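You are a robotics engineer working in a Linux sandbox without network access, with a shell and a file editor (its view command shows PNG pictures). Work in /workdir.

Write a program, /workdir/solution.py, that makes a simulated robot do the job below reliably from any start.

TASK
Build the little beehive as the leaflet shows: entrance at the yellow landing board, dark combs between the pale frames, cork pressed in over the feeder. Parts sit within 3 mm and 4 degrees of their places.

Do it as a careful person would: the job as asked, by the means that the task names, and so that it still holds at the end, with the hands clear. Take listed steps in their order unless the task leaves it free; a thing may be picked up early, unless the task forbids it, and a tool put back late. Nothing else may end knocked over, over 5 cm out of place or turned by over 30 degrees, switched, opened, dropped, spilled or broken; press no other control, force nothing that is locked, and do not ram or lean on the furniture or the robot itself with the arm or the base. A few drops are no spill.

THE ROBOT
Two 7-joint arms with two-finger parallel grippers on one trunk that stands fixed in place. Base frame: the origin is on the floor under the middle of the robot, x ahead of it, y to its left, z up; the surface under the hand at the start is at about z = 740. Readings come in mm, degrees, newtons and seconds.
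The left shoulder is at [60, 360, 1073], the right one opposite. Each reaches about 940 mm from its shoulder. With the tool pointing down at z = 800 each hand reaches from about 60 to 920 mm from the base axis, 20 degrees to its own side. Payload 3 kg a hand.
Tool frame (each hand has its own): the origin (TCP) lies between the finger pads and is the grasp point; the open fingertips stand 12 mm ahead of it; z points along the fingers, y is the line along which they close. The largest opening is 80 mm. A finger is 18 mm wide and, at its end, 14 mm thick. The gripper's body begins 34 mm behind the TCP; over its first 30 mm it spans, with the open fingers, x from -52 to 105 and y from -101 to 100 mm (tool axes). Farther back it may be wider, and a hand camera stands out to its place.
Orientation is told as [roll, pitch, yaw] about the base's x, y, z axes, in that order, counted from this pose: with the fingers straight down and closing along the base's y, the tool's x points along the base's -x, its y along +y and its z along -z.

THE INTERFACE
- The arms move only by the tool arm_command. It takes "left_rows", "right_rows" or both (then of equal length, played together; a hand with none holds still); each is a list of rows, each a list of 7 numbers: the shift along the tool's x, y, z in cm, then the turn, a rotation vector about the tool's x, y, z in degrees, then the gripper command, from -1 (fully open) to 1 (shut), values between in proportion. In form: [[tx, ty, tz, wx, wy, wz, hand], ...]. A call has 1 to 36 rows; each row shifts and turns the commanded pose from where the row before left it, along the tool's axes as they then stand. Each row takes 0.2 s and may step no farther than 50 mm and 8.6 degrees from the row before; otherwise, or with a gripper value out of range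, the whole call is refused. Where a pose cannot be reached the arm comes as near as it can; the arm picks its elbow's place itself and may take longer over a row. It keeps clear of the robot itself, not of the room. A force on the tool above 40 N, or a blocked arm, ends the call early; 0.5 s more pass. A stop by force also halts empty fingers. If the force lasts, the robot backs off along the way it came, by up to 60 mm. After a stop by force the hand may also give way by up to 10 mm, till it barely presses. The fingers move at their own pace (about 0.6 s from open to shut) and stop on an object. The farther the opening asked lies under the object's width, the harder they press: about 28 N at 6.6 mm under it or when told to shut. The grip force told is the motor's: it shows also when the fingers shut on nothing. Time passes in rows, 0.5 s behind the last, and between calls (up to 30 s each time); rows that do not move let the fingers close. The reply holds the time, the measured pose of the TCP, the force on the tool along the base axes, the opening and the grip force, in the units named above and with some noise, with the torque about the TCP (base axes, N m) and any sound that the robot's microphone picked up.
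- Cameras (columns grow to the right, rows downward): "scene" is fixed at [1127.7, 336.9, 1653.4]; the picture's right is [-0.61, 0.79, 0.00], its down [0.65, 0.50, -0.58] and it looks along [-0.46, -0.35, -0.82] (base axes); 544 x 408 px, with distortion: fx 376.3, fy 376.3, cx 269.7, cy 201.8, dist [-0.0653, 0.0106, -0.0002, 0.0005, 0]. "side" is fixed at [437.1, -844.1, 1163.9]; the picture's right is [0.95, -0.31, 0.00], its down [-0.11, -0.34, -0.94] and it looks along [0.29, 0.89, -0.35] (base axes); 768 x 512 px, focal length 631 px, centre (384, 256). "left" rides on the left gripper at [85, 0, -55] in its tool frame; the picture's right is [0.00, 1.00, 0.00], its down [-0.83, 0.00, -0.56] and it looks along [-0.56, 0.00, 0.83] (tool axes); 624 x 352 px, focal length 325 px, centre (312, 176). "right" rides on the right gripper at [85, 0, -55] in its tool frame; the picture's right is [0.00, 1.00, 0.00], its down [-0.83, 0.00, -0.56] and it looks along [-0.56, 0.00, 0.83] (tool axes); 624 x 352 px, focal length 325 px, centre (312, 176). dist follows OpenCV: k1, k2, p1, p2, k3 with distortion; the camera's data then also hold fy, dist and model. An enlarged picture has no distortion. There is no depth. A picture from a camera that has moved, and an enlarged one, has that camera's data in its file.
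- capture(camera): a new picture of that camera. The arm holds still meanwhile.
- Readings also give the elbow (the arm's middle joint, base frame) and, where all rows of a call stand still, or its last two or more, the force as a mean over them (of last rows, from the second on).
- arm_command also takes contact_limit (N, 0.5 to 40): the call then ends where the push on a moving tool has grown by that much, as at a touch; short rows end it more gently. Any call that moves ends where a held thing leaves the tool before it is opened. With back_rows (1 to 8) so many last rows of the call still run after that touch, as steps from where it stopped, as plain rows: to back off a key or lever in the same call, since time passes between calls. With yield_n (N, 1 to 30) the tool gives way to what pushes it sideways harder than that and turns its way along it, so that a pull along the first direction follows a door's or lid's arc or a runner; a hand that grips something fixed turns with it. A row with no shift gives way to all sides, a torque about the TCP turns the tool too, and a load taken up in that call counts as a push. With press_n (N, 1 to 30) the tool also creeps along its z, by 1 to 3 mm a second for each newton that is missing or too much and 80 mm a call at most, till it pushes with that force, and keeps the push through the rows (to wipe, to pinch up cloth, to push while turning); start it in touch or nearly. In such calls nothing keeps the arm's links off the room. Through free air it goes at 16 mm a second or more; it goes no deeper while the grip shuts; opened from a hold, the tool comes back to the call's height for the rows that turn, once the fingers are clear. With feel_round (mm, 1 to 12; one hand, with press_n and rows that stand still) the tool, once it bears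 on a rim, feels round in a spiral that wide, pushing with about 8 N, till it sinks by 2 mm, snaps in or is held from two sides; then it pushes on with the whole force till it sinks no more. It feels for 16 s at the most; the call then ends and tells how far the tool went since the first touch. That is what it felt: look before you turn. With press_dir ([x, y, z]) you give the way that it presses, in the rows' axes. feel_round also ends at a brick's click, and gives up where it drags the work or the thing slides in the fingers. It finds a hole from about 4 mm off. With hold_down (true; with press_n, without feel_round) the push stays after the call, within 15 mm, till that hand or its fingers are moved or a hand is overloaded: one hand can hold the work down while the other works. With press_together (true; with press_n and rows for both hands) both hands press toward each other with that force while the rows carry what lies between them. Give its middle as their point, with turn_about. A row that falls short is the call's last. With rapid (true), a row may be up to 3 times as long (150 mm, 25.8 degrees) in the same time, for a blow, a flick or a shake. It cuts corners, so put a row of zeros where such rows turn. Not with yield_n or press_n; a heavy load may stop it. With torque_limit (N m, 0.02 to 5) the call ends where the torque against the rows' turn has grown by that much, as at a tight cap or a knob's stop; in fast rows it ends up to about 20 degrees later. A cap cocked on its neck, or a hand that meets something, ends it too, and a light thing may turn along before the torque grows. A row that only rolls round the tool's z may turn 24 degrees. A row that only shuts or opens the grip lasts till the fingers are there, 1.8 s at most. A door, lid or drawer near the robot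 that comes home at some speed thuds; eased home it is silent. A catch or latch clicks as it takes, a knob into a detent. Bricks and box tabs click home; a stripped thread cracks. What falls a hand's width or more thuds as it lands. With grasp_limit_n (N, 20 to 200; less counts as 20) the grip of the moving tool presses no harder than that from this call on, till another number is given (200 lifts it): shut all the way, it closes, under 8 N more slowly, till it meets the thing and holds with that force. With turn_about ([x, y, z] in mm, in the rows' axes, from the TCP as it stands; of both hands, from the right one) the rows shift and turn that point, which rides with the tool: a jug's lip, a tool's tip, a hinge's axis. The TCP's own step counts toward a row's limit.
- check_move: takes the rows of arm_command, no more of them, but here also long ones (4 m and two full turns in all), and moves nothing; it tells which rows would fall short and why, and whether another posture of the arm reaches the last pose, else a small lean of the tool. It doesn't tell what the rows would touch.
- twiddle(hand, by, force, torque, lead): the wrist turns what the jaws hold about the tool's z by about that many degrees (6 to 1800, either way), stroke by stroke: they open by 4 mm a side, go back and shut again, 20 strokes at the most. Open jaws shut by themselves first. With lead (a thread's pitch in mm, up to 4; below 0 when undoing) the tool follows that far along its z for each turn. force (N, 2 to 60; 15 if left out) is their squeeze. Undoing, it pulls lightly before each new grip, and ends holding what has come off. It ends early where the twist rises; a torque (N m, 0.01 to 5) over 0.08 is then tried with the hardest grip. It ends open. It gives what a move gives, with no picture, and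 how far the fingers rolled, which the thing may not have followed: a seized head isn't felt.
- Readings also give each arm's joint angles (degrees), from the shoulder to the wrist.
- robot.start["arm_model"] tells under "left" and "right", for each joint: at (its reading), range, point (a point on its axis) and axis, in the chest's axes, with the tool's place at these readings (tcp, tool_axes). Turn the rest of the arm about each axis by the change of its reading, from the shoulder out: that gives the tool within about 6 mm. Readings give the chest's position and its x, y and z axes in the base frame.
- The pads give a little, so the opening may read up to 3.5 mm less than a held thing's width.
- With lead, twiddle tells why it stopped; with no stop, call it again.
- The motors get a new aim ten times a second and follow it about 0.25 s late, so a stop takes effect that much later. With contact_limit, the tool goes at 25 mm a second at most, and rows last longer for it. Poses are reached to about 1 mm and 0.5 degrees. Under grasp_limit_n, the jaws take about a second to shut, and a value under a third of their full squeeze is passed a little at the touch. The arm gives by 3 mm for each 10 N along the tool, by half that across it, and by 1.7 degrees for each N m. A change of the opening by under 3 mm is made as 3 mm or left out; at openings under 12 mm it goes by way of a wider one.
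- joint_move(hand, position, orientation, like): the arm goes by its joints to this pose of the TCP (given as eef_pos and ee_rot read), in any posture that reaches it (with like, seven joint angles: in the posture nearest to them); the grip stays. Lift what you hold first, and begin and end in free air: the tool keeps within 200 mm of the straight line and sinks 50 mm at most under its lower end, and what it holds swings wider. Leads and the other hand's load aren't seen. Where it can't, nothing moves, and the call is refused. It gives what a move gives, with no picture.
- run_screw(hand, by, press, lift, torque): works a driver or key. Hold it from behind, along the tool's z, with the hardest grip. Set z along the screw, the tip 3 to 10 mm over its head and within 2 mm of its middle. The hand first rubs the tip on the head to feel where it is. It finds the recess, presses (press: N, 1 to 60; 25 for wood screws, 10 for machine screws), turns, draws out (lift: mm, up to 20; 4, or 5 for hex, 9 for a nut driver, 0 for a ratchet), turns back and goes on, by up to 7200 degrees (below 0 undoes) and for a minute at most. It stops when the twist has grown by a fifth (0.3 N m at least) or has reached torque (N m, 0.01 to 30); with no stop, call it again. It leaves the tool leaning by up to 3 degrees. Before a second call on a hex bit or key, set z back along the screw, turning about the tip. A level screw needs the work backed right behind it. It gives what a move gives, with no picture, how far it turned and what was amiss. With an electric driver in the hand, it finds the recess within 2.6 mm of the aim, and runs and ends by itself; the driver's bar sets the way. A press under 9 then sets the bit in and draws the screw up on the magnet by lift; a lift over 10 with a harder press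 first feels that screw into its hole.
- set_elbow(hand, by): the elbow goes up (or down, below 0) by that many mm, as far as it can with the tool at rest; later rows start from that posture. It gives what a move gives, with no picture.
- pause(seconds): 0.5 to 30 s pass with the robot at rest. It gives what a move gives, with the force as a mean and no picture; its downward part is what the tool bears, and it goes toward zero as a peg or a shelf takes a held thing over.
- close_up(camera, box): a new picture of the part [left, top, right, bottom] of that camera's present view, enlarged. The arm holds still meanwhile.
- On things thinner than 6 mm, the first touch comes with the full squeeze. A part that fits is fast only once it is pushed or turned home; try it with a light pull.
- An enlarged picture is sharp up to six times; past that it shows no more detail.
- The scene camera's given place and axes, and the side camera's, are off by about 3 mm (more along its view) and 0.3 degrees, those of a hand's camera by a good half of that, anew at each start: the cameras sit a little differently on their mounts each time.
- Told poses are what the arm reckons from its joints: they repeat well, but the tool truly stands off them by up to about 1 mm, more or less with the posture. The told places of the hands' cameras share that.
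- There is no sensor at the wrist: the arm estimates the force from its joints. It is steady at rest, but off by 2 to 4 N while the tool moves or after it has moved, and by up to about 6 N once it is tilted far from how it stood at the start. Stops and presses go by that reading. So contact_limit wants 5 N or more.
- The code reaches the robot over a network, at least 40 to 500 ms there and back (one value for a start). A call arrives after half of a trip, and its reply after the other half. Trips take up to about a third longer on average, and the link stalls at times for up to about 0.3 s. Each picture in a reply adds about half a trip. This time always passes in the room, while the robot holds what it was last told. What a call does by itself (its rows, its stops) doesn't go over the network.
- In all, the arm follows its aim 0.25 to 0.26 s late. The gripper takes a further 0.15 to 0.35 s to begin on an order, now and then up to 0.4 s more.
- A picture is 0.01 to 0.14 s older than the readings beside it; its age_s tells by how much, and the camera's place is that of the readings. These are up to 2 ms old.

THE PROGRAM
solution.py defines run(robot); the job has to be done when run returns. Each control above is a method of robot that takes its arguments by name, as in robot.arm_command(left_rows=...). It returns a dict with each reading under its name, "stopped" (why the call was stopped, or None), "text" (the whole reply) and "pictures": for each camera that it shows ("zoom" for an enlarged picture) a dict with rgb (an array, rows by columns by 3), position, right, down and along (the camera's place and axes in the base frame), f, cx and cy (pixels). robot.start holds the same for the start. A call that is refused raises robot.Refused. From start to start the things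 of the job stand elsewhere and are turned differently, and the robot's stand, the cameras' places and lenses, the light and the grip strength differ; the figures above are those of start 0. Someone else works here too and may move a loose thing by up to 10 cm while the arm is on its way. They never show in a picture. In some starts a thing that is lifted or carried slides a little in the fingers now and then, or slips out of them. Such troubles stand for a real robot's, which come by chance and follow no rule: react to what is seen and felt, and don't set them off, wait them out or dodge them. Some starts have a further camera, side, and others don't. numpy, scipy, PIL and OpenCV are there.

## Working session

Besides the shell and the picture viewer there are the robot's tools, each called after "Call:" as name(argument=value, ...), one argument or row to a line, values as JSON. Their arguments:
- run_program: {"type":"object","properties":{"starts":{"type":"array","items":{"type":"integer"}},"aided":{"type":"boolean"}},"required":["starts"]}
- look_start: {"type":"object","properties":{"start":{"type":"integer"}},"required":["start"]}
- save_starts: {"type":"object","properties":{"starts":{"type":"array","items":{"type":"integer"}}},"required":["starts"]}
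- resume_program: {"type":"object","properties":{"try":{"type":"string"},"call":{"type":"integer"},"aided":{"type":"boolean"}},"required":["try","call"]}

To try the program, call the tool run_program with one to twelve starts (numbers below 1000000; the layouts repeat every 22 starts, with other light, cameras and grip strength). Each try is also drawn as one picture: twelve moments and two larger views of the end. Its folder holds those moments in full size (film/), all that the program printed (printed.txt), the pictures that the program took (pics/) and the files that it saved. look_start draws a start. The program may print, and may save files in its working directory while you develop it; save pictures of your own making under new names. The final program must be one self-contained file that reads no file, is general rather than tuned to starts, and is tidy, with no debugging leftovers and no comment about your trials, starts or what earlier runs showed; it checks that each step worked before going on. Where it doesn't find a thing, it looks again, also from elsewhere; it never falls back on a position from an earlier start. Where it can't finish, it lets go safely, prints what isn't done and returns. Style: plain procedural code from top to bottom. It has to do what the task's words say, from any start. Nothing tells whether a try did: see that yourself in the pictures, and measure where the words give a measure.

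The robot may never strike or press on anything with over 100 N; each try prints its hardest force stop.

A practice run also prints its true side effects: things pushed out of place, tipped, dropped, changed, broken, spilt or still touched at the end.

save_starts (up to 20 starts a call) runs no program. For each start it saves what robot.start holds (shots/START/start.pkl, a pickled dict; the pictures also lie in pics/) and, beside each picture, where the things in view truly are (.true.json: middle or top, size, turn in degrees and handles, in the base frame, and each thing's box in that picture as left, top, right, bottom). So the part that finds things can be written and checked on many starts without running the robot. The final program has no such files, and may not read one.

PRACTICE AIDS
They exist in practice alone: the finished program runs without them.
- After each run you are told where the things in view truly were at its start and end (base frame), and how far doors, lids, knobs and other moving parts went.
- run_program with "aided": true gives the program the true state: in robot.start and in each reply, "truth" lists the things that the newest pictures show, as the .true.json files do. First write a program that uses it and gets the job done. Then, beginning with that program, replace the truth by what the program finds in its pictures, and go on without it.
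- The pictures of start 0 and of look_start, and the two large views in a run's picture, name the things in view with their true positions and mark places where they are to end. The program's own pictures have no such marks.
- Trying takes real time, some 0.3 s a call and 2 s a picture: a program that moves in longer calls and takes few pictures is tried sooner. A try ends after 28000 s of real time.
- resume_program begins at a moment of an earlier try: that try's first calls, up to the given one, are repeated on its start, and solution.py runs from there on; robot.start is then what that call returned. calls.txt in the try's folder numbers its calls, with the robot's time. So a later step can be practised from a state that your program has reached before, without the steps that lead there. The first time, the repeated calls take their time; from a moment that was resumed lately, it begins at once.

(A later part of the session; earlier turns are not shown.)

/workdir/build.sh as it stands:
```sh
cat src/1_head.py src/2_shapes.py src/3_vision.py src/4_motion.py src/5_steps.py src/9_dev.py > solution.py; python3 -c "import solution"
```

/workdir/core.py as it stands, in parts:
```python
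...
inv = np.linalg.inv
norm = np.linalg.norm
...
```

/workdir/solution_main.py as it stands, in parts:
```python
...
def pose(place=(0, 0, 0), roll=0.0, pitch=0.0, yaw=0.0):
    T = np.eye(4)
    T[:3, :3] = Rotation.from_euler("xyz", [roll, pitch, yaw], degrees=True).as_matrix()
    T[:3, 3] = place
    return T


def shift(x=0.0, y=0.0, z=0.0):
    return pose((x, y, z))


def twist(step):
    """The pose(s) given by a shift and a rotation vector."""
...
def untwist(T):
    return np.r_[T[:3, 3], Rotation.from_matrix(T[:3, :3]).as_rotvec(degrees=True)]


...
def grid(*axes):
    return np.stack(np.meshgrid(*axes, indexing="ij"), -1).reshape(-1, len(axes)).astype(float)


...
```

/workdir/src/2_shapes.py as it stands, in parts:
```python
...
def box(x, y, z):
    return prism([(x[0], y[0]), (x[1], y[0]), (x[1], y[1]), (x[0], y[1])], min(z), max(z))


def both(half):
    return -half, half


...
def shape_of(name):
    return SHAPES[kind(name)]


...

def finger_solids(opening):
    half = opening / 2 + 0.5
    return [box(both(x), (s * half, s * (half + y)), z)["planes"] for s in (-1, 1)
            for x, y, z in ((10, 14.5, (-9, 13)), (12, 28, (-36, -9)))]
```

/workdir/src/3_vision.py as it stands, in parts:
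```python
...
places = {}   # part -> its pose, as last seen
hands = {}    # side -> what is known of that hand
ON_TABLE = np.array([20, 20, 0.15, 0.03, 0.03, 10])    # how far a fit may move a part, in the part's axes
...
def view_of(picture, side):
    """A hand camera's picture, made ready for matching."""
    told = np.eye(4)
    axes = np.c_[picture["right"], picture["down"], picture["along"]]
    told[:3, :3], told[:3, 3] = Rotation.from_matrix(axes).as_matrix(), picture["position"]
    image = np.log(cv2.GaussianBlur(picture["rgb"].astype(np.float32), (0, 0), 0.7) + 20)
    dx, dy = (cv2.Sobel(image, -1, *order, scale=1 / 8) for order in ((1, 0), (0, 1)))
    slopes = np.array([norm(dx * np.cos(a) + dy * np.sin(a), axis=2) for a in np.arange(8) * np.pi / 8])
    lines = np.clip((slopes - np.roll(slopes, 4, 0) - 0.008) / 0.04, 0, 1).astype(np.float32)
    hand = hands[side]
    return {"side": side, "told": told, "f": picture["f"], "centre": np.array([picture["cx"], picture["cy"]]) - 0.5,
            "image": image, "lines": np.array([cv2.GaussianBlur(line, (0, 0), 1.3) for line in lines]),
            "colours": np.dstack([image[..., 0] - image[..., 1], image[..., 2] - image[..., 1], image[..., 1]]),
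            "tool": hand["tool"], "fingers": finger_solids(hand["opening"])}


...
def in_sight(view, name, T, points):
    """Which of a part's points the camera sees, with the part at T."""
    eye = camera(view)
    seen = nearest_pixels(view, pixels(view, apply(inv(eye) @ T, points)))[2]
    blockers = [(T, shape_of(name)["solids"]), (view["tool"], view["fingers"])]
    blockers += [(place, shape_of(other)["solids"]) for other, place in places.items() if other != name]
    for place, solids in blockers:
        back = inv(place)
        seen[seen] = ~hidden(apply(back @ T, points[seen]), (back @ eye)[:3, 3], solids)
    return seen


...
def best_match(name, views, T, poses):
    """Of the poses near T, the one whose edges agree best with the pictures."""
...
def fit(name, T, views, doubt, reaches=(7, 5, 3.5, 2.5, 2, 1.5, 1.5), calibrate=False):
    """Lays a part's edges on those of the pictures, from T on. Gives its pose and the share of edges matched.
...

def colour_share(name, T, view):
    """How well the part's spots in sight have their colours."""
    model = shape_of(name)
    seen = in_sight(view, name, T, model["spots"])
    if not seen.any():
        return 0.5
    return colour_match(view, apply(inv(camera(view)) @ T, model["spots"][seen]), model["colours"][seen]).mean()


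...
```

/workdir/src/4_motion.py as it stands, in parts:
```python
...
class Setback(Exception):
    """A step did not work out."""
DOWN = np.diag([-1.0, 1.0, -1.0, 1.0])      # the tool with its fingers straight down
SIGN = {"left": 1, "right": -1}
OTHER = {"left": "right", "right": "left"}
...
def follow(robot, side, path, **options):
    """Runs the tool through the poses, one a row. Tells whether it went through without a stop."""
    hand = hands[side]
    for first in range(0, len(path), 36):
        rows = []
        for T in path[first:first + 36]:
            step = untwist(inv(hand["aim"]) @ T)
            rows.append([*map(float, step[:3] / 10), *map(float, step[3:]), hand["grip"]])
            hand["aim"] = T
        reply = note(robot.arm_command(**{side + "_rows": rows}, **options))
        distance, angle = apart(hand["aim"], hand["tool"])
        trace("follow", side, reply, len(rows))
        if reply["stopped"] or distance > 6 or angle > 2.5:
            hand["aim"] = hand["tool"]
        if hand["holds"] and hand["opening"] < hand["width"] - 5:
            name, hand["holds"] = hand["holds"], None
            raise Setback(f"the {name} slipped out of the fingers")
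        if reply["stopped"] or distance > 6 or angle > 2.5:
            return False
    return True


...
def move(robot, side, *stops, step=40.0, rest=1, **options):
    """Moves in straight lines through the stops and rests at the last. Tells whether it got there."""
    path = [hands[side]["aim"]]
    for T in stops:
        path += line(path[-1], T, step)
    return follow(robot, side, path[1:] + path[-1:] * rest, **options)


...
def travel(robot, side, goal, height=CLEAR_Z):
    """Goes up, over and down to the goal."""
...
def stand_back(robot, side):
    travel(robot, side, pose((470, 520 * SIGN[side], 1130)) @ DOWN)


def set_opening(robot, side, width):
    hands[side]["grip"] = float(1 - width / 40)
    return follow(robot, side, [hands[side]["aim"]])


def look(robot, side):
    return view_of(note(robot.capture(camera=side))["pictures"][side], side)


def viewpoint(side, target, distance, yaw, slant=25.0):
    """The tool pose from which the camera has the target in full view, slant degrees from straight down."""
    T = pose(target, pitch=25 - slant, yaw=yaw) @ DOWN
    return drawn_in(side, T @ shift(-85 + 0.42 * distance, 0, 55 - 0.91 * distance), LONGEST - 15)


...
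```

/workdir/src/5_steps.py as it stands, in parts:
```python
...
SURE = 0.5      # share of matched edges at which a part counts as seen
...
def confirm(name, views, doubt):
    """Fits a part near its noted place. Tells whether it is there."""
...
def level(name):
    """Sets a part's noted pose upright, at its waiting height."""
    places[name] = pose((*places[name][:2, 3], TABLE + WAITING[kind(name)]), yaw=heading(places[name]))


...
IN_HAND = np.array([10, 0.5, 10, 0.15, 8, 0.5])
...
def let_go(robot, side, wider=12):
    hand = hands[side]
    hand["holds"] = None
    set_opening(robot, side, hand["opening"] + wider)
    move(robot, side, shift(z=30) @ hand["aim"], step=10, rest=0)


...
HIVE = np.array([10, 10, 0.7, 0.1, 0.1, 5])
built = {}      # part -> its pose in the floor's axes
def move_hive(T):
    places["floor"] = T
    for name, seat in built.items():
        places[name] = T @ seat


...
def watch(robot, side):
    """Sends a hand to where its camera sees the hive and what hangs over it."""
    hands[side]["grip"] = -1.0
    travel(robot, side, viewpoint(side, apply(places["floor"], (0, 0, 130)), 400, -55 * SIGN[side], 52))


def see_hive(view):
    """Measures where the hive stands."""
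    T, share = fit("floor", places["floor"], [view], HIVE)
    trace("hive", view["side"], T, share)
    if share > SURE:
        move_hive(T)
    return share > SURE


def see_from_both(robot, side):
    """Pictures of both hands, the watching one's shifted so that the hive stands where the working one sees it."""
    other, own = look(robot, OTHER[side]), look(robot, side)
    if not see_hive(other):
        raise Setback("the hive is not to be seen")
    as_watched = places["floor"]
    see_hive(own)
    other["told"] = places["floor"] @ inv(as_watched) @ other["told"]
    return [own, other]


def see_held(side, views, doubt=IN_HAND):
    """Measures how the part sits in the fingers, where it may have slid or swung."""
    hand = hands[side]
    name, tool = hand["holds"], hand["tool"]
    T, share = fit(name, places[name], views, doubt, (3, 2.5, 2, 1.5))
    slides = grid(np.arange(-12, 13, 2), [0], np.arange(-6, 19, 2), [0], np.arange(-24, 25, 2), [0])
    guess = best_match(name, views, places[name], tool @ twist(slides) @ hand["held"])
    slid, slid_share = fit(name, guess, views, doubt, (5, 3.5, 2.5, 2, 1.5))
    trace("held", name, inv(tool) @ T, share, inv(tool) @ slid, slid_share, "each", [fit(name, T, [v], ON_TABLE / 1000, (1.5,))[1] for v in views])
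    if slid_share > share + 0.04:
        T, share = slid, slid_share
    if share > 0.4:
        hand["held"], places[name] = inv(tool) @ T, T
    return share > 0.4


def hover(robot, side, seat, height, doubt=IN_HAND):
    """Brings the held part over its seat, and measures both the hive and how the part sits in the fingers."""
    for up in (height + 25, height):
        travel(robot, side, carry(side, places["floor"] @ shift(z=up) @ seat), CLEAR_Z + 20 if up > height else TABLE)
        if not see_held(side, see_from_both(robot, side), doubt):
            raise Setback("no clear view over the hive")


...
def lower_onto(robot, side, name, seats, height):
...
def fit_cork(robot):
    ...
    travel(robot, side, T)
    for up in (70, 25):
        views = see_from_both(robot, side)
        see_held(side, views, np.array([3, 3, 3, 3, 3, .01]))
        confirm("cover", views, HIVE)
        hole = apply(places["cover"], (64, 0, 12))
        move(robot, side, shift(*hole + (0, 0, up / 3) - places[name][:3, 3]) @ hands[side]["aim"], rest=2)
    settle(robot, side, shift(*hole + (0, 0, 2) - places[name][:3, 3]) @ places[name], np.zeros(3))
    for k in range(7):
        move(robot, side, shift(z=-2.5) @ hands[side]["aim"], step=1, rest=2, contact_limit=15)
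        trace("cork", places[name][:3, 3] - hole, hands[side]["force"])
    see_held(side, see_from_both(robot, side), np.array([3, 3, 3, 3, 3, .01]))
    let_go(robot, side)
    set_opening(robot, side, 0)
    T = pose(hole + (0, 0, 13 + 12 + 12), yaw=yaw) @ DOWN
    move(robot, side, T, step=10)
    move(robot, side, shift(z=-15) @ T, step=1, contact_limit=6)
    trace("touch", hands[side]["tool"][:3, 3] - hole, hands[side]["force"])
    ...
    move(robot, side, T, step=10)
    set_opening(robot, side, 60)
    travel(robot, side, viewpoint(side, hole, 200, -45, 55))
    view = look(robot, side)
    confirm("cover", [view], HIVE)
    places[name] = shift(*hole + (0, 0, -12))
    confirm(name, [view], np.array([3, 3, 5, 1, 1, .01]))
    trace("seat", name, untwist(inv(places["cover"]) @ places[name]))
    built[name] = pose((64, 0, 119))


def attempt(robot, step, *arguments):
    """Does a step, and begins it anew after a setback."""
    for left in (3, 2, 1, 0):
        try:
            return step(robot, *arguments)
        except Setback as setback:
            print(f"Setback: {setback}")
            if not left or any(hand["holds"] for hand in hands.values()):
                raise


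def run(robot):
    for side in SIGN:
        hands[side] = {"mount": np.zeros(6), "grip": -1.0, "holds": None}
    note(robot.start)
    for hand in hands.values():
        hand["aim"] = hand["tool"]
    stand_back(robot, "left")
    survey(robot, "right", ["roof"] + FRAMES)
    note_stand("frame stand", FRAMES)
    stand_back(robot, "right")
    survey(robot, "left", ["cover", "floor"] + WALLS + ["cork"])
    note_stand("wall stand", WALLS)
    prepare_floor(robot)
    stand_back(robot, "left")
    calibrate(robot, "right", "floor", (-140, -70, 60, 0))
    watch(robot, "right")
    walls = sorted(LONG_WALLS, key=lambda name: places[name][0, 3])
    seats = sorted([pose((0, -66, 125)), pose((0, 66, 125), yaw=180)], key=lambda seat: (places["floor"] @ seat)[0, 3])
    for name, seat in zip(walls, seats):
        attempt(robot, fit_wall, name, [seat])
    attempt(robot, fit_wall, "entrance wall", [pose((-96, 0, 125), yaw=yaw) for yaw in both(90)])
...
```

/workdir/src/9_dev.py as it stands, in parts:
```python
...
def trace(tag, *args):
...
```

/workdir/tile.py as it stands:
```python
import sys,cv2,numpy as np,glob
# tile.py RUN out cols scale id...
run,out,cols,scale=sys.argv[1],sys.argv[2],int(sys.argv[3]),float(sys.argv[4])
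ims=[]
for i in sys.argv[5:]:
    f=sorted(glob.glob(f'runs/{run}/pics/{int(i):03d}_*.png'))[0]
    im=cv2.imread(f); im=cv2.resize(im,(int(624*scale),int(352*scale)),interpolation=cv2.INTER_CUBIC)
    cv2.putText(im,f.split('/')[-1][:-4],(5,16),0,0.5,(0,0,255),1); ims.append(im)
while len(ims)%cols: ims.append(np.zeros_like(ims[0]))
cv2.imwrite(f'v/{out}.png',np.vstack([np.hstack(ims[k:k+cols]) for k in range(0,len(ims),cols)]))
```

```bash
cd /workdir && sed -n '/#5[0-9] /,/#128/p' runs/015_start23/printed.txt | cut -c1-230
```

```text
#50 confirm floor [664.85   0.07 739.91  -0.01  -0.01 -99.91] 0.81 0.94 [ 663.48    0.13  739.97   -0.01   -0.01 -100.32]
#50 calibrate right floor [ 663.67    0.52  739.98   -0.01    0.   -100.02] [ 0.48 -0.6  -1.04  0.   -0.02  0.1 ] [0.84 0.84 0.85 0.81]
  #51 t131.0 r n15 [ 540.4 -175.  1107.7    0.1  -26.9   54.8] err [ 0.2  0.3 -0.2 -0.   0.1  0.2] F [ 0.4  1.6 -1.2] w 80.1 
  #52 t135.0 l n16 [794.9 332.9 979.9   0.4   0.2 -66.1] err [ 0.4 -0.3  0.1 -0.2  0.2 -0.1] F [-0.4 -0.4  0.9] w 31.9 
#53 confirm long wall 2 [799.41 333.87 855.08  -0.04   0.01 113.58] 0.93 0.96 [798.51 334.05 855.     0.     0.   113.83]
  #54 t137.2 l n7 [796.3 332.3 885.   -0.1   0.  -66.2] err [-0.2  0.   0.1  0.1  0.  -0.2] F [-1.3 -0.3  0.7] w 31.9 
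#55 confirm long wall 2 [799.45 334.   855.11   0.55   0.02 113.5 ] 0.90 0.93 [799.41 333.87 855.08  -0.04   0.01 113.58]
  #56 t140.1 l n8 [796.2 332.6 835.   -0.1   0.  -66.7] err [0.  0.2 0.1 0.1 0.  0.2] F [-0.5  0.2  0.9] w 31.9 
  #57 t141.3 l n1 [796.2 332.6 835.1  -0.1   0.  -66.6] err [0.  0.2 0.  0.1 0.  0.1] F [-0.6  0.2  1. ] w 15.7 
  #58 t142.7 l n4 [796.2 332.7 862.5  -0.1   0.  -66.7] err [0.1 0.2 0.6 0.1 0.  0.2] F [-1.5 -0.6  0. ] w 15.7 
  #59 t144.6 l n7 [795.8 332.7 979.9  -0.1   0.  -66.7] err [ 0.3 -0.2  0.1  0.1  0.   0.2] F [-0.4 -0.2  1.1] w 15.7 
  #60 t150.2 l n25 [602.8  11.7 990.8  -0.2   0.1  80.1] err [-0.4 -0.6 -0.8  0.2  0.1 -0.1] F [-1.6 -0.9 -0.7] w 15.7 
   truth long wall 2 [ 0.1 -0.6 -0.3] long wall -100.0 0
   truth long wall 2 [ 0.1 -0.6 -0.3] long wall -100.0 0
#62 hive right [ 663.17    0.52  739.62   -0.03    0.02 -100.08] 0.78
#62 hive left [ 663.51    0.25  739.49   -0.03    0.01 -100.53] 0.95
#62 held long wall 2 [  0.1    3.7  -19.96 179.98  -0.5    0.12] 0.65 [ -0.67   3.61 -19.45 179.98  -0.72   0.1 ] 0.67 each [0.82 0.58]
  #63 t151.8 l n2 [602.5  11.1 964.8   0.3   0.4  79.5] err [ 0.4 -0.2 -0.2 -0.3 -0.1  0.1] F [-1.1  0.1  0.2] w 15.7 
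   truth long wall 2 [-0.1 -0.3 -0.3] long wall -100.0 1
   truth long wall 2 [-0.1 -0.3 -0.3] long wall -100.0 1
#65 hive right [ 663.35    0.69  739.39   -0.04    0.02 -100.04] 0.80
#65 hive left [ 664.07    0.76  739.28   -0.04   -0.   -100.57] 0.93
#65 held long wall 2 [ -0.01   3.4  -19.99 179.97  -0.51   0.04] 0.55 [ -0.01   3.4  -20.   179.97  -0.5    0.04] 0.54 each [0.81 0.44]
  #66 t154.2 l n6 [568.5  16.6 951.4 -25.1  -1.5  79.3] err [ 0.5 -0.1  0.4  0.1 -0.1 -0. ] F [-1.2 -0.8 -0.3] w 15.7 
  #67 t155.4 l n3 [568.3  17.7 952.3 -25.1  -1.5  79.4] err [-0.2 -0.4 -0.2  0.1 -0.1 -0.1] F [-1.3 -2.4 -0.5] w 15.7 
  #68 t156.6 l n3 [568.   17.1 951.3 -25.1  -1.5  79.4] err [-0.1 -0.2  0.2  0.1 -0.1 -0.1] F [-1.7 -1.6 -0.8] w 15.7 
  #69 t164.4 l n36 [602.5  11.9 936.5  -0.2   0.5  79.6] err [-0.4 -0.7 -0.2  0.2 -0.  -0.1] F [-0.5 -0.7 -0.7] w 15.7 
  #70 t165.3 l n2 [602.7  11.7 935.1  -0.2   0.5  79.6] err [-0.2 -0.8  0.1  0.2 -0.  -0.1] F [-0.3 -1.1  0.1] w 15.7 
   truth long wall 2 [-0.9 -0.9 -0.6] long wall -100.0 1
   truth long wall 2 [-0.9 -0.9 -0.6] long wall -100.0 1
#72 hive right [ 662.32    0.14  739.2    -0.05   -0.01 -100.21] 0.80
#72 hive left [ 663.24    0.9   738.98   -0.04   -0.03 -100.84] 0.95
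#72 held long wall 2 [  0.05   3.71 -19.86 179.92  -0.31   0.02] 0.52 [ -3.78   3.4  -17.55 179.95   1.31   0.25] 0.51 each [0.82 0.39]
#72 entered True [ 0.79  0.55 90.91  0.16 -0.16  0.41]
  #73 t170.5 l n20 [602.2  10.6 845.3  -0.2   0.1  79.6] err [ 1.  -0.5 -1.1  0.2 -0.4 -0.1] F [-2.3 -1.5  4.3] w 15.7 
#73 down [2.06 0.34 1.11 0.16 0.24 0.41]
  #74 t171.9 l n1 [602.2  10.7 845.3  -0.2   0.1  79.6] err [ 0.9 -0.5 -1.1  0.2 -0.4 -0.1] F [-2.  -0.5  1.3] w 27.7 
  #75 t173.3 l n4 [602.9  11.7 873.7  -0.1   0.8  79.6] err [-0.2 -1.   0.5  0.1  0.3 -0.1] F [-0.5 -0.2 -0.1] w 27.7 
  #76 t175.5 l n8 [ 602.8   11.5 1009.5    0.     0.8   79.6] err [ 0.  -1.   0.5  0.   0.3 -0.1] F [-0.2 -1.2  0.4] w 27.7 
#78 hive right [ 663.11    0.13  739.14   -0.05    0.   -100.15] 0.80
#78 hive left [ 663.85   -0.01  739.15   -0.03    0.02 -100.57] 0.89
#78 seat long wall 2 [ 0.85 -0.68  0.78  0.12  0.03  0.07] 0.90
  #79 t181.8 l n25 [842.5 353.9 979.8   0.    0.  -66. ] err [ 0.3 -0.1  0.2  0.1  0.  -0.3] F [-0.6 -0.3  0.2] w 31.6 
#80 confirm long wall 1 [846.6  354.77 855.04   0.     0.01 113.54] 0.92 0.95 [845.9  355.02 855.     0.     0.   113.72]
  #81 t183.9 l n7 [843.5 353.3 885.    0.    0.  -66.5] err [-0.1  0.1  0.  -0.   0.   0. ] F [-1.8 -0.2  1.3] w 31.6 
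#82 confirm long wall 1 [846.96 354.82 855.1    0.42   0.03 113.54] 0.87 0.95 [846.6  354.77 855.04   0.     0.01 113.54]
  #83 t186.9 l n8 [843.5 353.7 835.3   0.    0.  -66.5] err [ 0.4  0.  -0.2  0.  -0.   0. ] F [-0.6  0.2  0.5] w 31.6 
  #84 t188.1 l n1 [843.4 353.6 835.2   0.    0.  -66.5] err [ 0.3 -0.1 -0.1  0.  -0.   0. ] F [-0.8  0.2  0.5] w 15.7 
  #85 t189.4 l n4 [843.4 353.3 862.6   0.    0.  -66.5] err [ 0.  -0.2  0.5  0.  -0.   0. ] F [-1.   0.4 -1.2] w 15.7 
  #86 t191.4 l n7 [843.5 353.1 980.5   0.    0.  -66.5] err [-0.2 -0.2 -0.5  0.   0.   0. ] F [-2.4 -1.  -0.8] w 15.7 
  #87 t195.2 l n16 [ 725.3  -11.5  989.2    0.1   -0.1 -100.7] err [ 0.1 -0.1 -0.1 -0.1 -0.1  0.1] F [-1.7 -2.  -0.2] w 15.7 
   truth long wall 1 [ 0.7 -0.4  0.3] long wall 79.0 1
   truth long wall 1 [ 0.7 -0.4  0.3] long wall 79.0 1
#89 hive right [ 663.11    0.23  739.15   -0.04    0.03 -100.15] 0.80
#89 hive left [ 661.98   -1.35  739.13   -0.05    0.04 -100.38] 0.95
#89 held long wall 1 [ -0.32   3.49 -19.46 179.95   0.64   0.2 ] 0.58 [ -0.43   3.46 -19.37 179.95   0.54   0.2 ] 0.59 each [0.63 0.58]
  #90 t196.8 l n2 [ 723.5  -12.2  963.9   -0.3   -0.4 -100.1] err [ 0.5 -0.2  0.7  0.2  0.2 -0.1] F [-1.2 -1.2  0. ] w 15.7 
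   truth long wall 1 [ 0.6 -0.9  1.1] long wall 80.0 1
   truth long wall 1 [ 0.6 -0.9  1.1] long wall 80.0 1
#92 hive right [ 663.02    0.33  739.2    -0.06    0.05 -100.17] 0.79
#92 hive left [ 661.65   -1.18  739.24   -0.07    0.06 -100.19] 0.96
#92 held long wall 1 [ -0.32   3.65 -19.39 179.93   0.45   0.38] 0.52 [ -0.32   3.65 -19.39 179.93   0.45   0.38] 0.52 each [0.46 0.52]
  #93 t199.1 l n6 [ 689.8   -4.6  949.1   24.9   -2.6 -100. ] err [ 0.5  0.  -0.  -0.1 -0.1 -0.1] F [-2.  -0.8  0.9] w 15.7 
  #94 t206.9 l n36 [723.2 -10.9 937.3  -0.1  -0.4 -99.8] err [ 0.9  0.2 -0.4 -0.  -0.  -0. ] F [-1.9 -1.4 -1.8] w 15.7 
  #95 t207.9 l n2 [723.3 -11.6 935.5  -0.1  -0.3 -99.9] err [ 0.3  0.4  0.3 -0.   0.1  0.1] F [-1.9 -1.8 -2.4] w 15.7 
   truth long wall 1 [ 0.6 -0.3  0.6] long wall 80.0 1
   truth long wall 1 [ 0.6 -0.3  0.6] long wall 80.0 1
#97 hive right [661.92  -0.25 739.16  -0.08   0.06 -99.78] 0.81
#97 hive left [660.6   -1.95 739.27  -0.09   0.07 -99.82] 0.96
#97 held long wall 1 [ -0.69   3.42 -18.4  179.91  -0.08   0.33] 0.52 [ -0.71   3.42 -18.3  179.92  -0.14   0.31] 0.53 each [0.5  0.54]
#97 entered True [ 0.83 -0.54 89.73 -0.08  0.44 -0.41]
  #98 t213.2 l n20 [723.1 -11.6 844.9  -0.1  -0.4 -99.9] err [ 0.3  0.2 -0.1 -0.  -0.   0.1] F [-1.8 -0.3 -0.4] w 15.7 
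#98 down [ 0.73 -0.49 -0.87 -0.08  0.54 -0.41]
  #99 t214.3 l n1 [723.1 -11.7 844.9  -0.1  -0.4 -99.9] err [ 0.2  0.2 -0.1 -0.  -0.   0.1] F [-1.3  0.7  0.8] w 27.7 
  #100 t215.5 l n3 [723.1 -11.7 874.8  -0.2  -0.4 -99.9] err [ 0.2  0.2 -0.   0.1 -0.   0.1] F [-2.1  1.  -0.1] w 27.7 
  #101 t217.7 l n8 [ 723.   -12.  1009.7   -0.2   -0.4  -99.9] err [-0.1  0.1  0.3  0.1 -0.   0.1] F [-2.4  0.2  0.2] w 27.7 
#103 hive right [661.05   0.15 739.19  -0.1    0.08 -99.53] 0.43
Setback: the hive is not to be seen
  #104 t219.5 l n2 [722.  -13.  980.2   0.1   0.3 -99.9] err [-0.3 -0.3 -0.2 -0.2  0.2  0.1] F [-1.2 -1.5  1.4] w 31.6 
#105 confirm long wall 1 [727.61 -12.31 855.     0.07   0.    79.92] 0.25 0.00 [725.8  -13.38 855.     0.     0.    80.18]
#105 find long wall 1 [576.69 -16.72 855.    -0.     0.   -99.95] 0.80
  #106 t222.9 l n10 [580.5 -17.9 980.2  -0.1  -0.1 -99.8] err [-0.5  0.5 -0.2  0.1 -0.1 -0.2] F [-0.6 -0.9 -1.3] w 31.6 
#107 confirm long wall 1 [ 576.46  -14.75  855.     -0.01    0.   -100.2 ] 0.62 0.00 [576.69 -16.72 855.     0.     0.   -99.95]
#107 find long wall 1 [727.84 -18.64 855.02   0.14   0.    80.02] 0.53
  #108 t226.3 l n10 [723.9 -18.  979.8  -0.2  -0.1 -99.9] err [-0.1 -0.4  0.2  0.1 -0.1 -0.1] F [-0.9  0.7 -0.9] w 31.6 
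#109 confirm long wall 1 [729.77 -17.9  855.    -0.16  -0.    80.  ] 0.52 0.00 [727.84 -18.64 855.     0.     0.    80.02]
#109 find long wall 1 [ 580.78    7.36  855.      0.      0.   -100.02] 0.99
  #110 t229.7 l n10 [585.    6.6 980.1  -0.1  -0.1 -99.8] err [-0.   0.8 -0.1  0.1 -0.1 -0.2] F [ 0.4  0.3 -1.2] w 31.6 
#111 confirm long wall 1 [ 580.77    8.93  855.     -0.02    0.   -100.  ] 0.66 0.00 [ 580.78    7.36  855.      0.      0.   -100.02]
#111 find long wall 1 [592.36  22.8  855.     0.05   0.    79.99] 0.52
  #112 t231.9 l n4 [588.8  22.9 979.9  -0.1  -0.1 -99.9] err [-0.5 -0.   0.1  0.  -0.1 -0.1] F [-0.3  0.1 -1.1] w 31.6 
#113 confirm long wall 1 [592.3   22.69 855.     0.23  -0.    79.83] 0.65 0.73 [592.36  22.8  855.     0.     0.    79.99]
  #114 t234.0 l n7 [ 589.2   23.6  884.7   -0.2   -0.1 -100.3] err [ 0.4  0.4  0.3 -0.  -0.1  0.1] F [-0.8 -1.1 -1.6] w 31.6 
#115 confirm long wall 1 [592.48  22.94 855.     0.24  -0.    79.91] 0.25 0.58 [592.3   22.69 855.     0.23  -0.    79.83]
Setback: no way to the long wall 1
  #116 t236.2 l n7 [ 588.5   23.3  980.    -0.2   -0.1 -100.3] err [-0.1 -0.3  0.  -0.  -0.1  0.1] F [-0.3 -0.9 -0.4] w 31.6 
#117 confirm long wall 1 [592.37  22.94 855.     0.18   0.    79.89] 0.60 0.72 [592.3   22.69 855.     0.     0.    79.83]
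  #118 t238.3 l n7 [ 589.1   23.5  885.4   -0.2   -0.1 -100.3] err [-0.   0.2 -0.4  0.  -0.1  0.2] F [-0.3 -0.5  0.1] w 31.6 
#119 confirm long wall 1 [592.2   22.61 855.     0.18   0.    79.89] 0.31 0.57 [592.37  22.94 855.     0.18   0.    79.89]
  #120 t240.5 l n7 [ 589.    23.7  979.9   -0.2   -0.1 -100.3] err [ 0.2  0.1  0.1  0.  -0.1  0.2] F [-0.8  0.2 -0.4] w 31.6 
#121 confirm long wall 1 [592.29  23.03 855.     0.13  -0.    79.81] 0.49 0.68 [592.37  22.94 855.     0.     0.    79.89]
#121 find long wall 1 [727.75 -19.06 855.03   0.14   0.    80.  ] 0.45
  #122 t245.8 l n19 [ 627.3  169.9 1182.9   -0.    -0.3    0.2] err [ 0.3 -0.1 -0.2 -0.  -0.3 -0.2] F [-1.5 -1.1  0.8] w 31.6 
#123 find long wall 1 [724.96 -17.99 855.     0.1    0.    79.82] 0.66
  #124 t251.1 l n19 [ 721.6  -17.1  979.7    0.1    0.1 -100.3] err [ 0.3  0.1  0.3 -0.2  0.1  0.1] F [-1.1 -0.4  0.4] w 31.6 
#125 confirm long wall 1 [727.2  -15.38 855.     0.1    0.    79.94] 0.26 0.00 [724.96 -17.99 855.     0.     0.    79.82]
#125 find long wall 1 [ 581.24    7.72  855.     -0.      0.   -100.  ] 1.00
  #126 t254.4 l n10 [ 584.3    7.3  980.1    0.1    0.1 -100.3] err [ 0.1 -0.4 -0.1 -0.1  0.1  0.3] F [-1.9 -0.7  1.2] w 31.6 
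#127 confirm long wall 1 [ 580.72    8.82  855.      0.03    0.   -100.03] 0.65 0.00 [ 581.24    7.72  855.      0.      0.   -100.  ]
#127 find long wall 1 [592.25  22.4  855.    -0.06  -0.    79.97] 0.50
  #128 t256.7 l n4 [ 588.5   22.4  980.2    0.1    0.1 -100.3] err [-0.7 -0.2 -0.2 -0.   0.1  0.3] F [-1.5 -0.2 -1.2] w 31.6 
```

```bash
cd /workdir && ls runs/015_start23/pics | grep png | tr '\n' ' '; grep -rh "commanded pose now" runs/00[2-8]*/printed.txt | head -3
```

```text
000_left.png 000_right.png 000_scene.png 000_side.png 004_right.png 008_left.png 011_left.png 013_left.png 016_left.png 018_left.png 021_left.png 035_left.png 037_left.png 047_left.png 049_left.png 052_left.png 054_left.png 058_right.png 061_right.png 063_right.png 066_right.png 070_left.png 072_left.png 080_right.png 081_left.png 083_right.png 084_left.png 091_right.png 092_left.png 098_right.png 099_left.png 101_left.png 104_left.png 111_right.png 112_left.png 114_right.png 115_left.png 120_right.png 121_left.png 126_right.png 127_left.png 130_left.png 132_left.png 134_left.png 137_left.png 139_left.png 141_left.png 143_left.png 145_left.png 147_left.png 150_left.png 152_left.png 154_left.png 156_left.png 159_left.png 165_right.png 166_left.png left move [660 570 760] err [0.4 0.  7.1] [-0.1  0.1 -0.2] F [-1.2, -1.2, 0.2] w 25.5 stopped in row 1 (left hand): the force on the tool changed by as much as was asked; the commanded pose now lies on the row's line, as far along as the tool got t 20.1 []
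```

```bash
cd /workdir && python3 tile.py 015_start23 t 2 1.3 120 121 126 127 130 165
```

```text
(no output)
```

View /workdir/v/t.png

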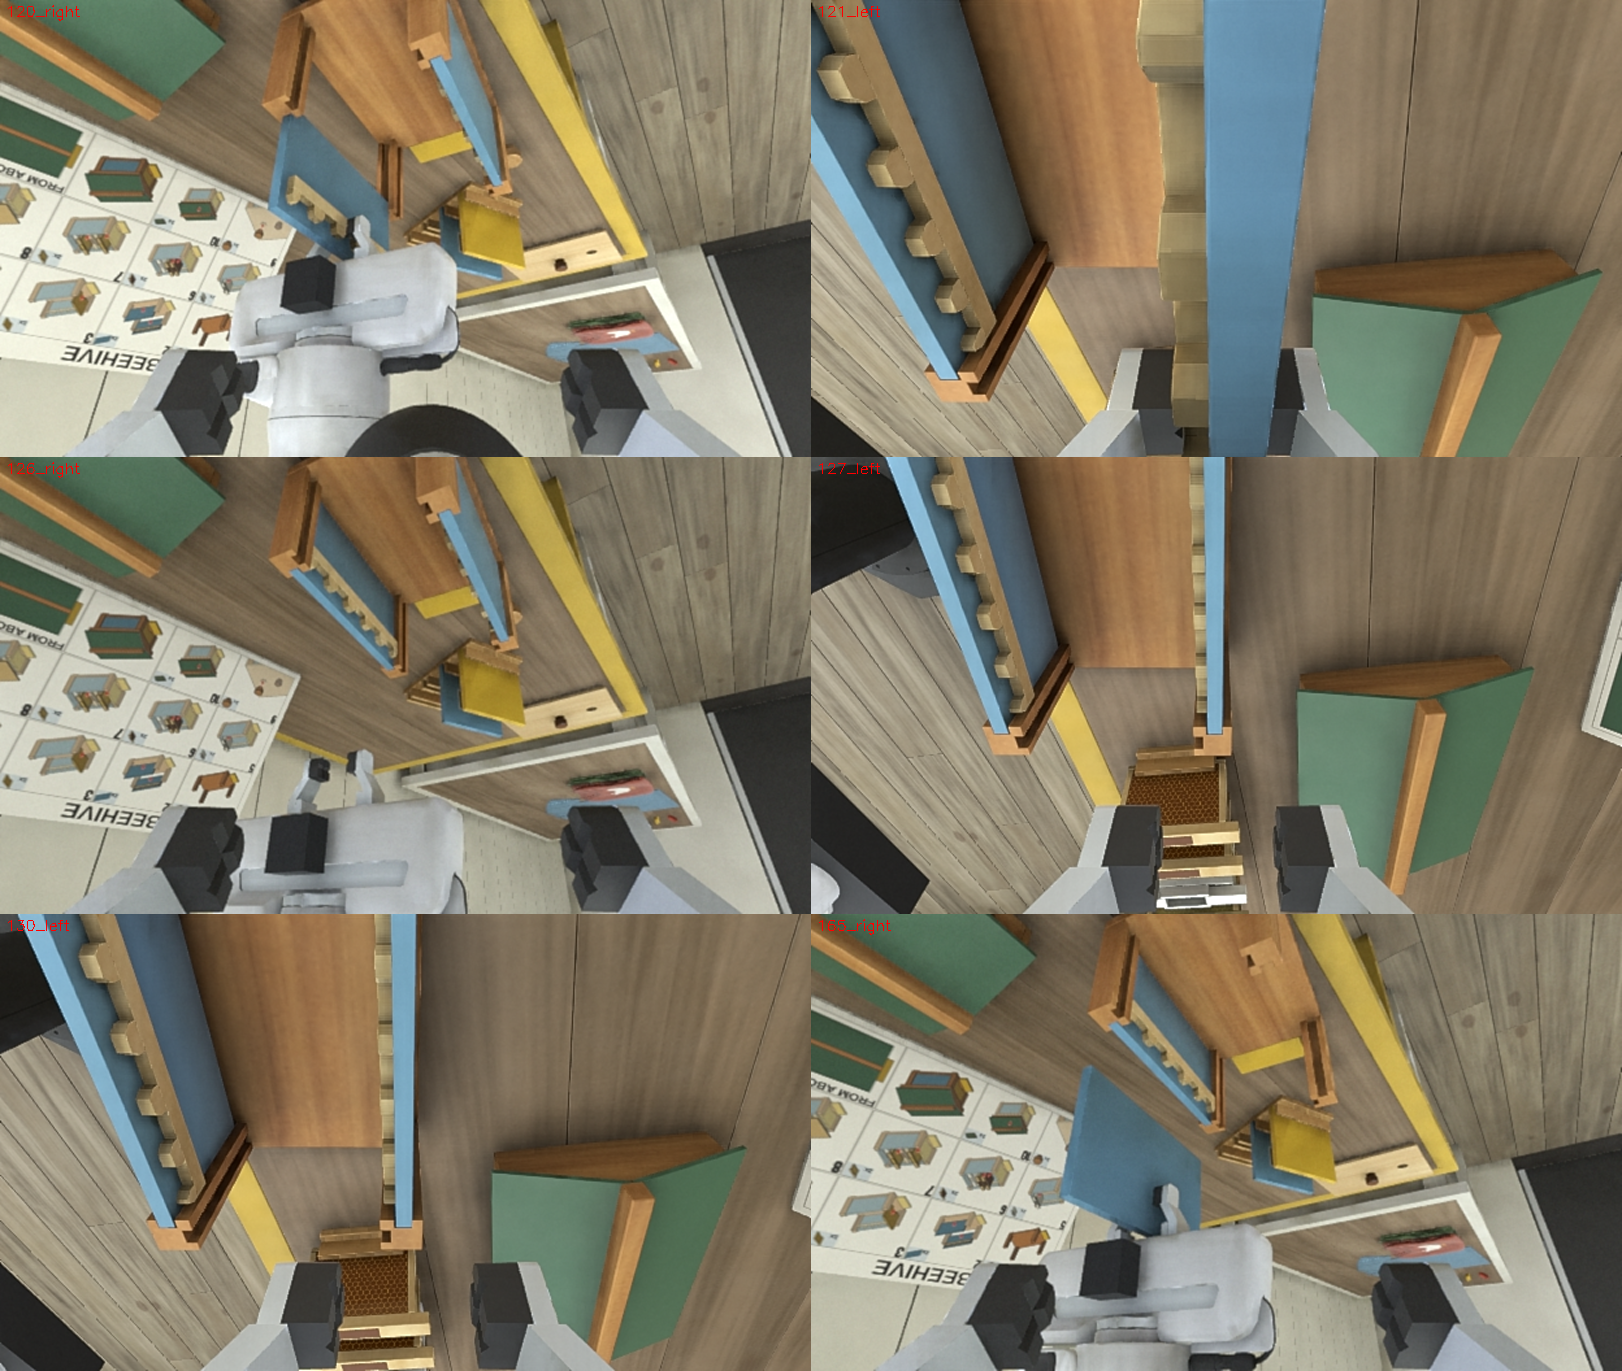

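```bash
cd /workdir && python3 - <<'E'
s=open('src/2_shapes.py').read()
a=s.index('def finger_solids')
s=s[:a]+'''def hand_solids(opening):
    """Fingers, gripper and wrist, in the tool's axes."""
    half = opening / 2 + 0.5
    fingers = [box(both(x), (s * half, s * (half + y)), z) for s in (-1, 1)
               for x, y, z in ((10, 14.5, (-9, 13)), (12, 28, (-36, -9)))]
    return [solid["planes"] for solid in fingers + [box(both(32), both(103), (-115, -34)), box(both(48), both(48), (-340, -115))]]


CAMERA_SOLIDS = [box((68, 106), both(18), (-88, -50))["planes"], box((30, 80), both(8), (-112, -66))["planes"]]


'''
open('src/2_shapes.py','w').write(s)
s=open('src/3_vision.py').read()
s=s.replace('''    hand = hands[side]
    return {"side"''','''    blockers = [(hand["tool"], hand_solids(hand["opening"]) + CAMERA_SOLIDS * (other != side))
                for other, hand in hands.items()]
    return {"side"''').replace('''"tool": hand["tool"], "fingers": finger_solids(hand["opening"])}''','''"blockers": blockers}''')
s=s.replace('''[(T, shape_of(name)["solids"]), (view["tool"], view["fingers"])]''','''[(T, shape_of(name)["solids"]), *view["blockers"]]''')
s=s.replace('''def colour_share(''','''def track(name, T, views, doubt, others):
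    """Fits a part that is likely at T, but may be at one of the other poses."""
    here = fit(name, T, views, doubt, (3, 2.5, 2, 1.5))
    there = fit(name, best_match(name, views, T, others), views, doubt, (4, 3, 2.5, 2, 1.5))
    return there if there[1] > here[1] + 0.04 else here


def colour_share(''')
open('src/3_vision.py','w').write(s)

s=open('src/5_steps.py').read()
a=s.index('def see_hive('); b=s.index('def see_from_both(')
s=s[:a]+'''def see_hive(view):
    """Measures where the hive stands."""
    level("floor")
    move_hive(places["floor"])
    nudges = grid(np.arange(-15, 16, 1.5), np.arange(-15, 16, 1.5), [0], [0], [0], np.arange(-6, 7, 1))
    T, share = track("floor", places["floor"], [view], HIVE, places["floor"] @ twist(nudges))
    trace("hive", view["side"], T, share)
    if share > SURE:
        move_hive(T)
    return share > SURE


'''+s[b:]
a=s.index('def see_from_both('); b=s.index('def hover(')
s=s[:a]+'''def see_from_both(robot, side):
    """Pictures of both hands, the watching one's shifted so that the hive stands where the working one sees it."""
    other, own = look(robot, OTHER[side]), look(robot, side)
    if not see_hive(other):
        raise Setback("the hive is not to be seen")
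    as_watched = places["floor"]
    if not see_hive(own):
        move_hive(as_watched)
    other["told"] = places["floor"] @ inv(as_watched) @ other["told"]
    return [own, other]


def see_held(side, views, doubt=IN_HAND):
    """Measures how the part sits in the fingers, where it may have slid or swung."""
    hand = hands[side]
    name, tool = hand["holds"], hand["tool"]
    slides = grid(np.arange(-12, 13, 2), [0], np.arange(-6, 19, 2), [0], np.arange(-24, 25, 2), [0])
    T, share = track(name, places[name], views, doubt, tool @ twist(slides) @ hand["held"])
    trace("held", name, inv(tool) @ T, share, "each", [fit(name, T, [v], ON_TABLE / 1000, (1.5,))[1] for v in views])
    if share > 0.4:
        hand["held"], places[name] = inv(tool) @ T, T
    return share > 0.4


'''+s[b:]
s=s.replace('''(0, 0, 130)), 400, -55 * SIGN[side], 52))''','''(0, 0, 95)), 440, -50 * SIGN[side], 48))''')
a=s.index('    for k in range(7):\n        move(robot, side, shift(z=-2.5)'); b=s.index('    built[name] = pose((64, 0, 119))')
s=s[:a]+'''    move(robot, side, shift(z=-14) @ hands[side]["aim"], step=1, contact_limit=8)
    trace("cork", places[name][:3, 3] - hole, hands[side]["force"])
    let_go(robot, side)
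    set_opening(robot, side, 0)
    T = pose(hole + (0, 0, 14.5 + 12), yaw=yaw) @ DOWN
    move(robot, side, shift(z=6) @ T, step=10)
    for depth in (3, 6, 9, 11):
        move(robot, side, shift(z=-depth) @ T, step=1, rest=3)
        trace("press", hands[side]["tool"][:3, 3] - hole, hands[side]["force"])
    move(robot, side, shift(z=30) @ T, step=10)
    set_opening(robot, side, 60)
    travel(robot, side, viewpoint(side, hole, 200, -45, 55))
    view = look(robot, side)
    confirm("cover", [view], HIVE)
    places[name] = shift(*hole + (0, 0, -10.5))
    confirm(name, [view], np.array([3, 3, 5, 1, 1, .01]))
    trace("seat", name, untwist(inv(places["cover"]) @ places[name]))
'''+s[b:]
s=s.replace('''            if not left or any(hand["holds"] for hand in hands.values()):''','''            if not left or any(hand["holds"] for hand in hands.values()) or "slipped" not in str(setback):''')
s=s.replace('''    lower_onto(robot, "right", "roof"''','XX')
s=s.rstrip()+'\n    stand_back(robot, "right")\n    stand_back(robot, "left")\n'
open('src/5_steps.py','w').write(s)
s=open('src/4_motion.py').read()
s=s.replace('''        if reply["stopped"] or distance > 6 or angle > 2.5:
            hand["aim"] = hand["tool"]
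''','''        short = reply["stopped"] or angle > 2.5 or (distance > 6 and norm(hand["force"]) < 8)
        if short:
            hand["aim"] = hand["tool"]
''').replace('''        if reply["stopped"] or distance > 6 or angle > 2.5:
            return False''','''        if short:
            return False''')
open('src/4_motion.py','w').write(s)
E
sh build.sh
```

```text
(no output)
```

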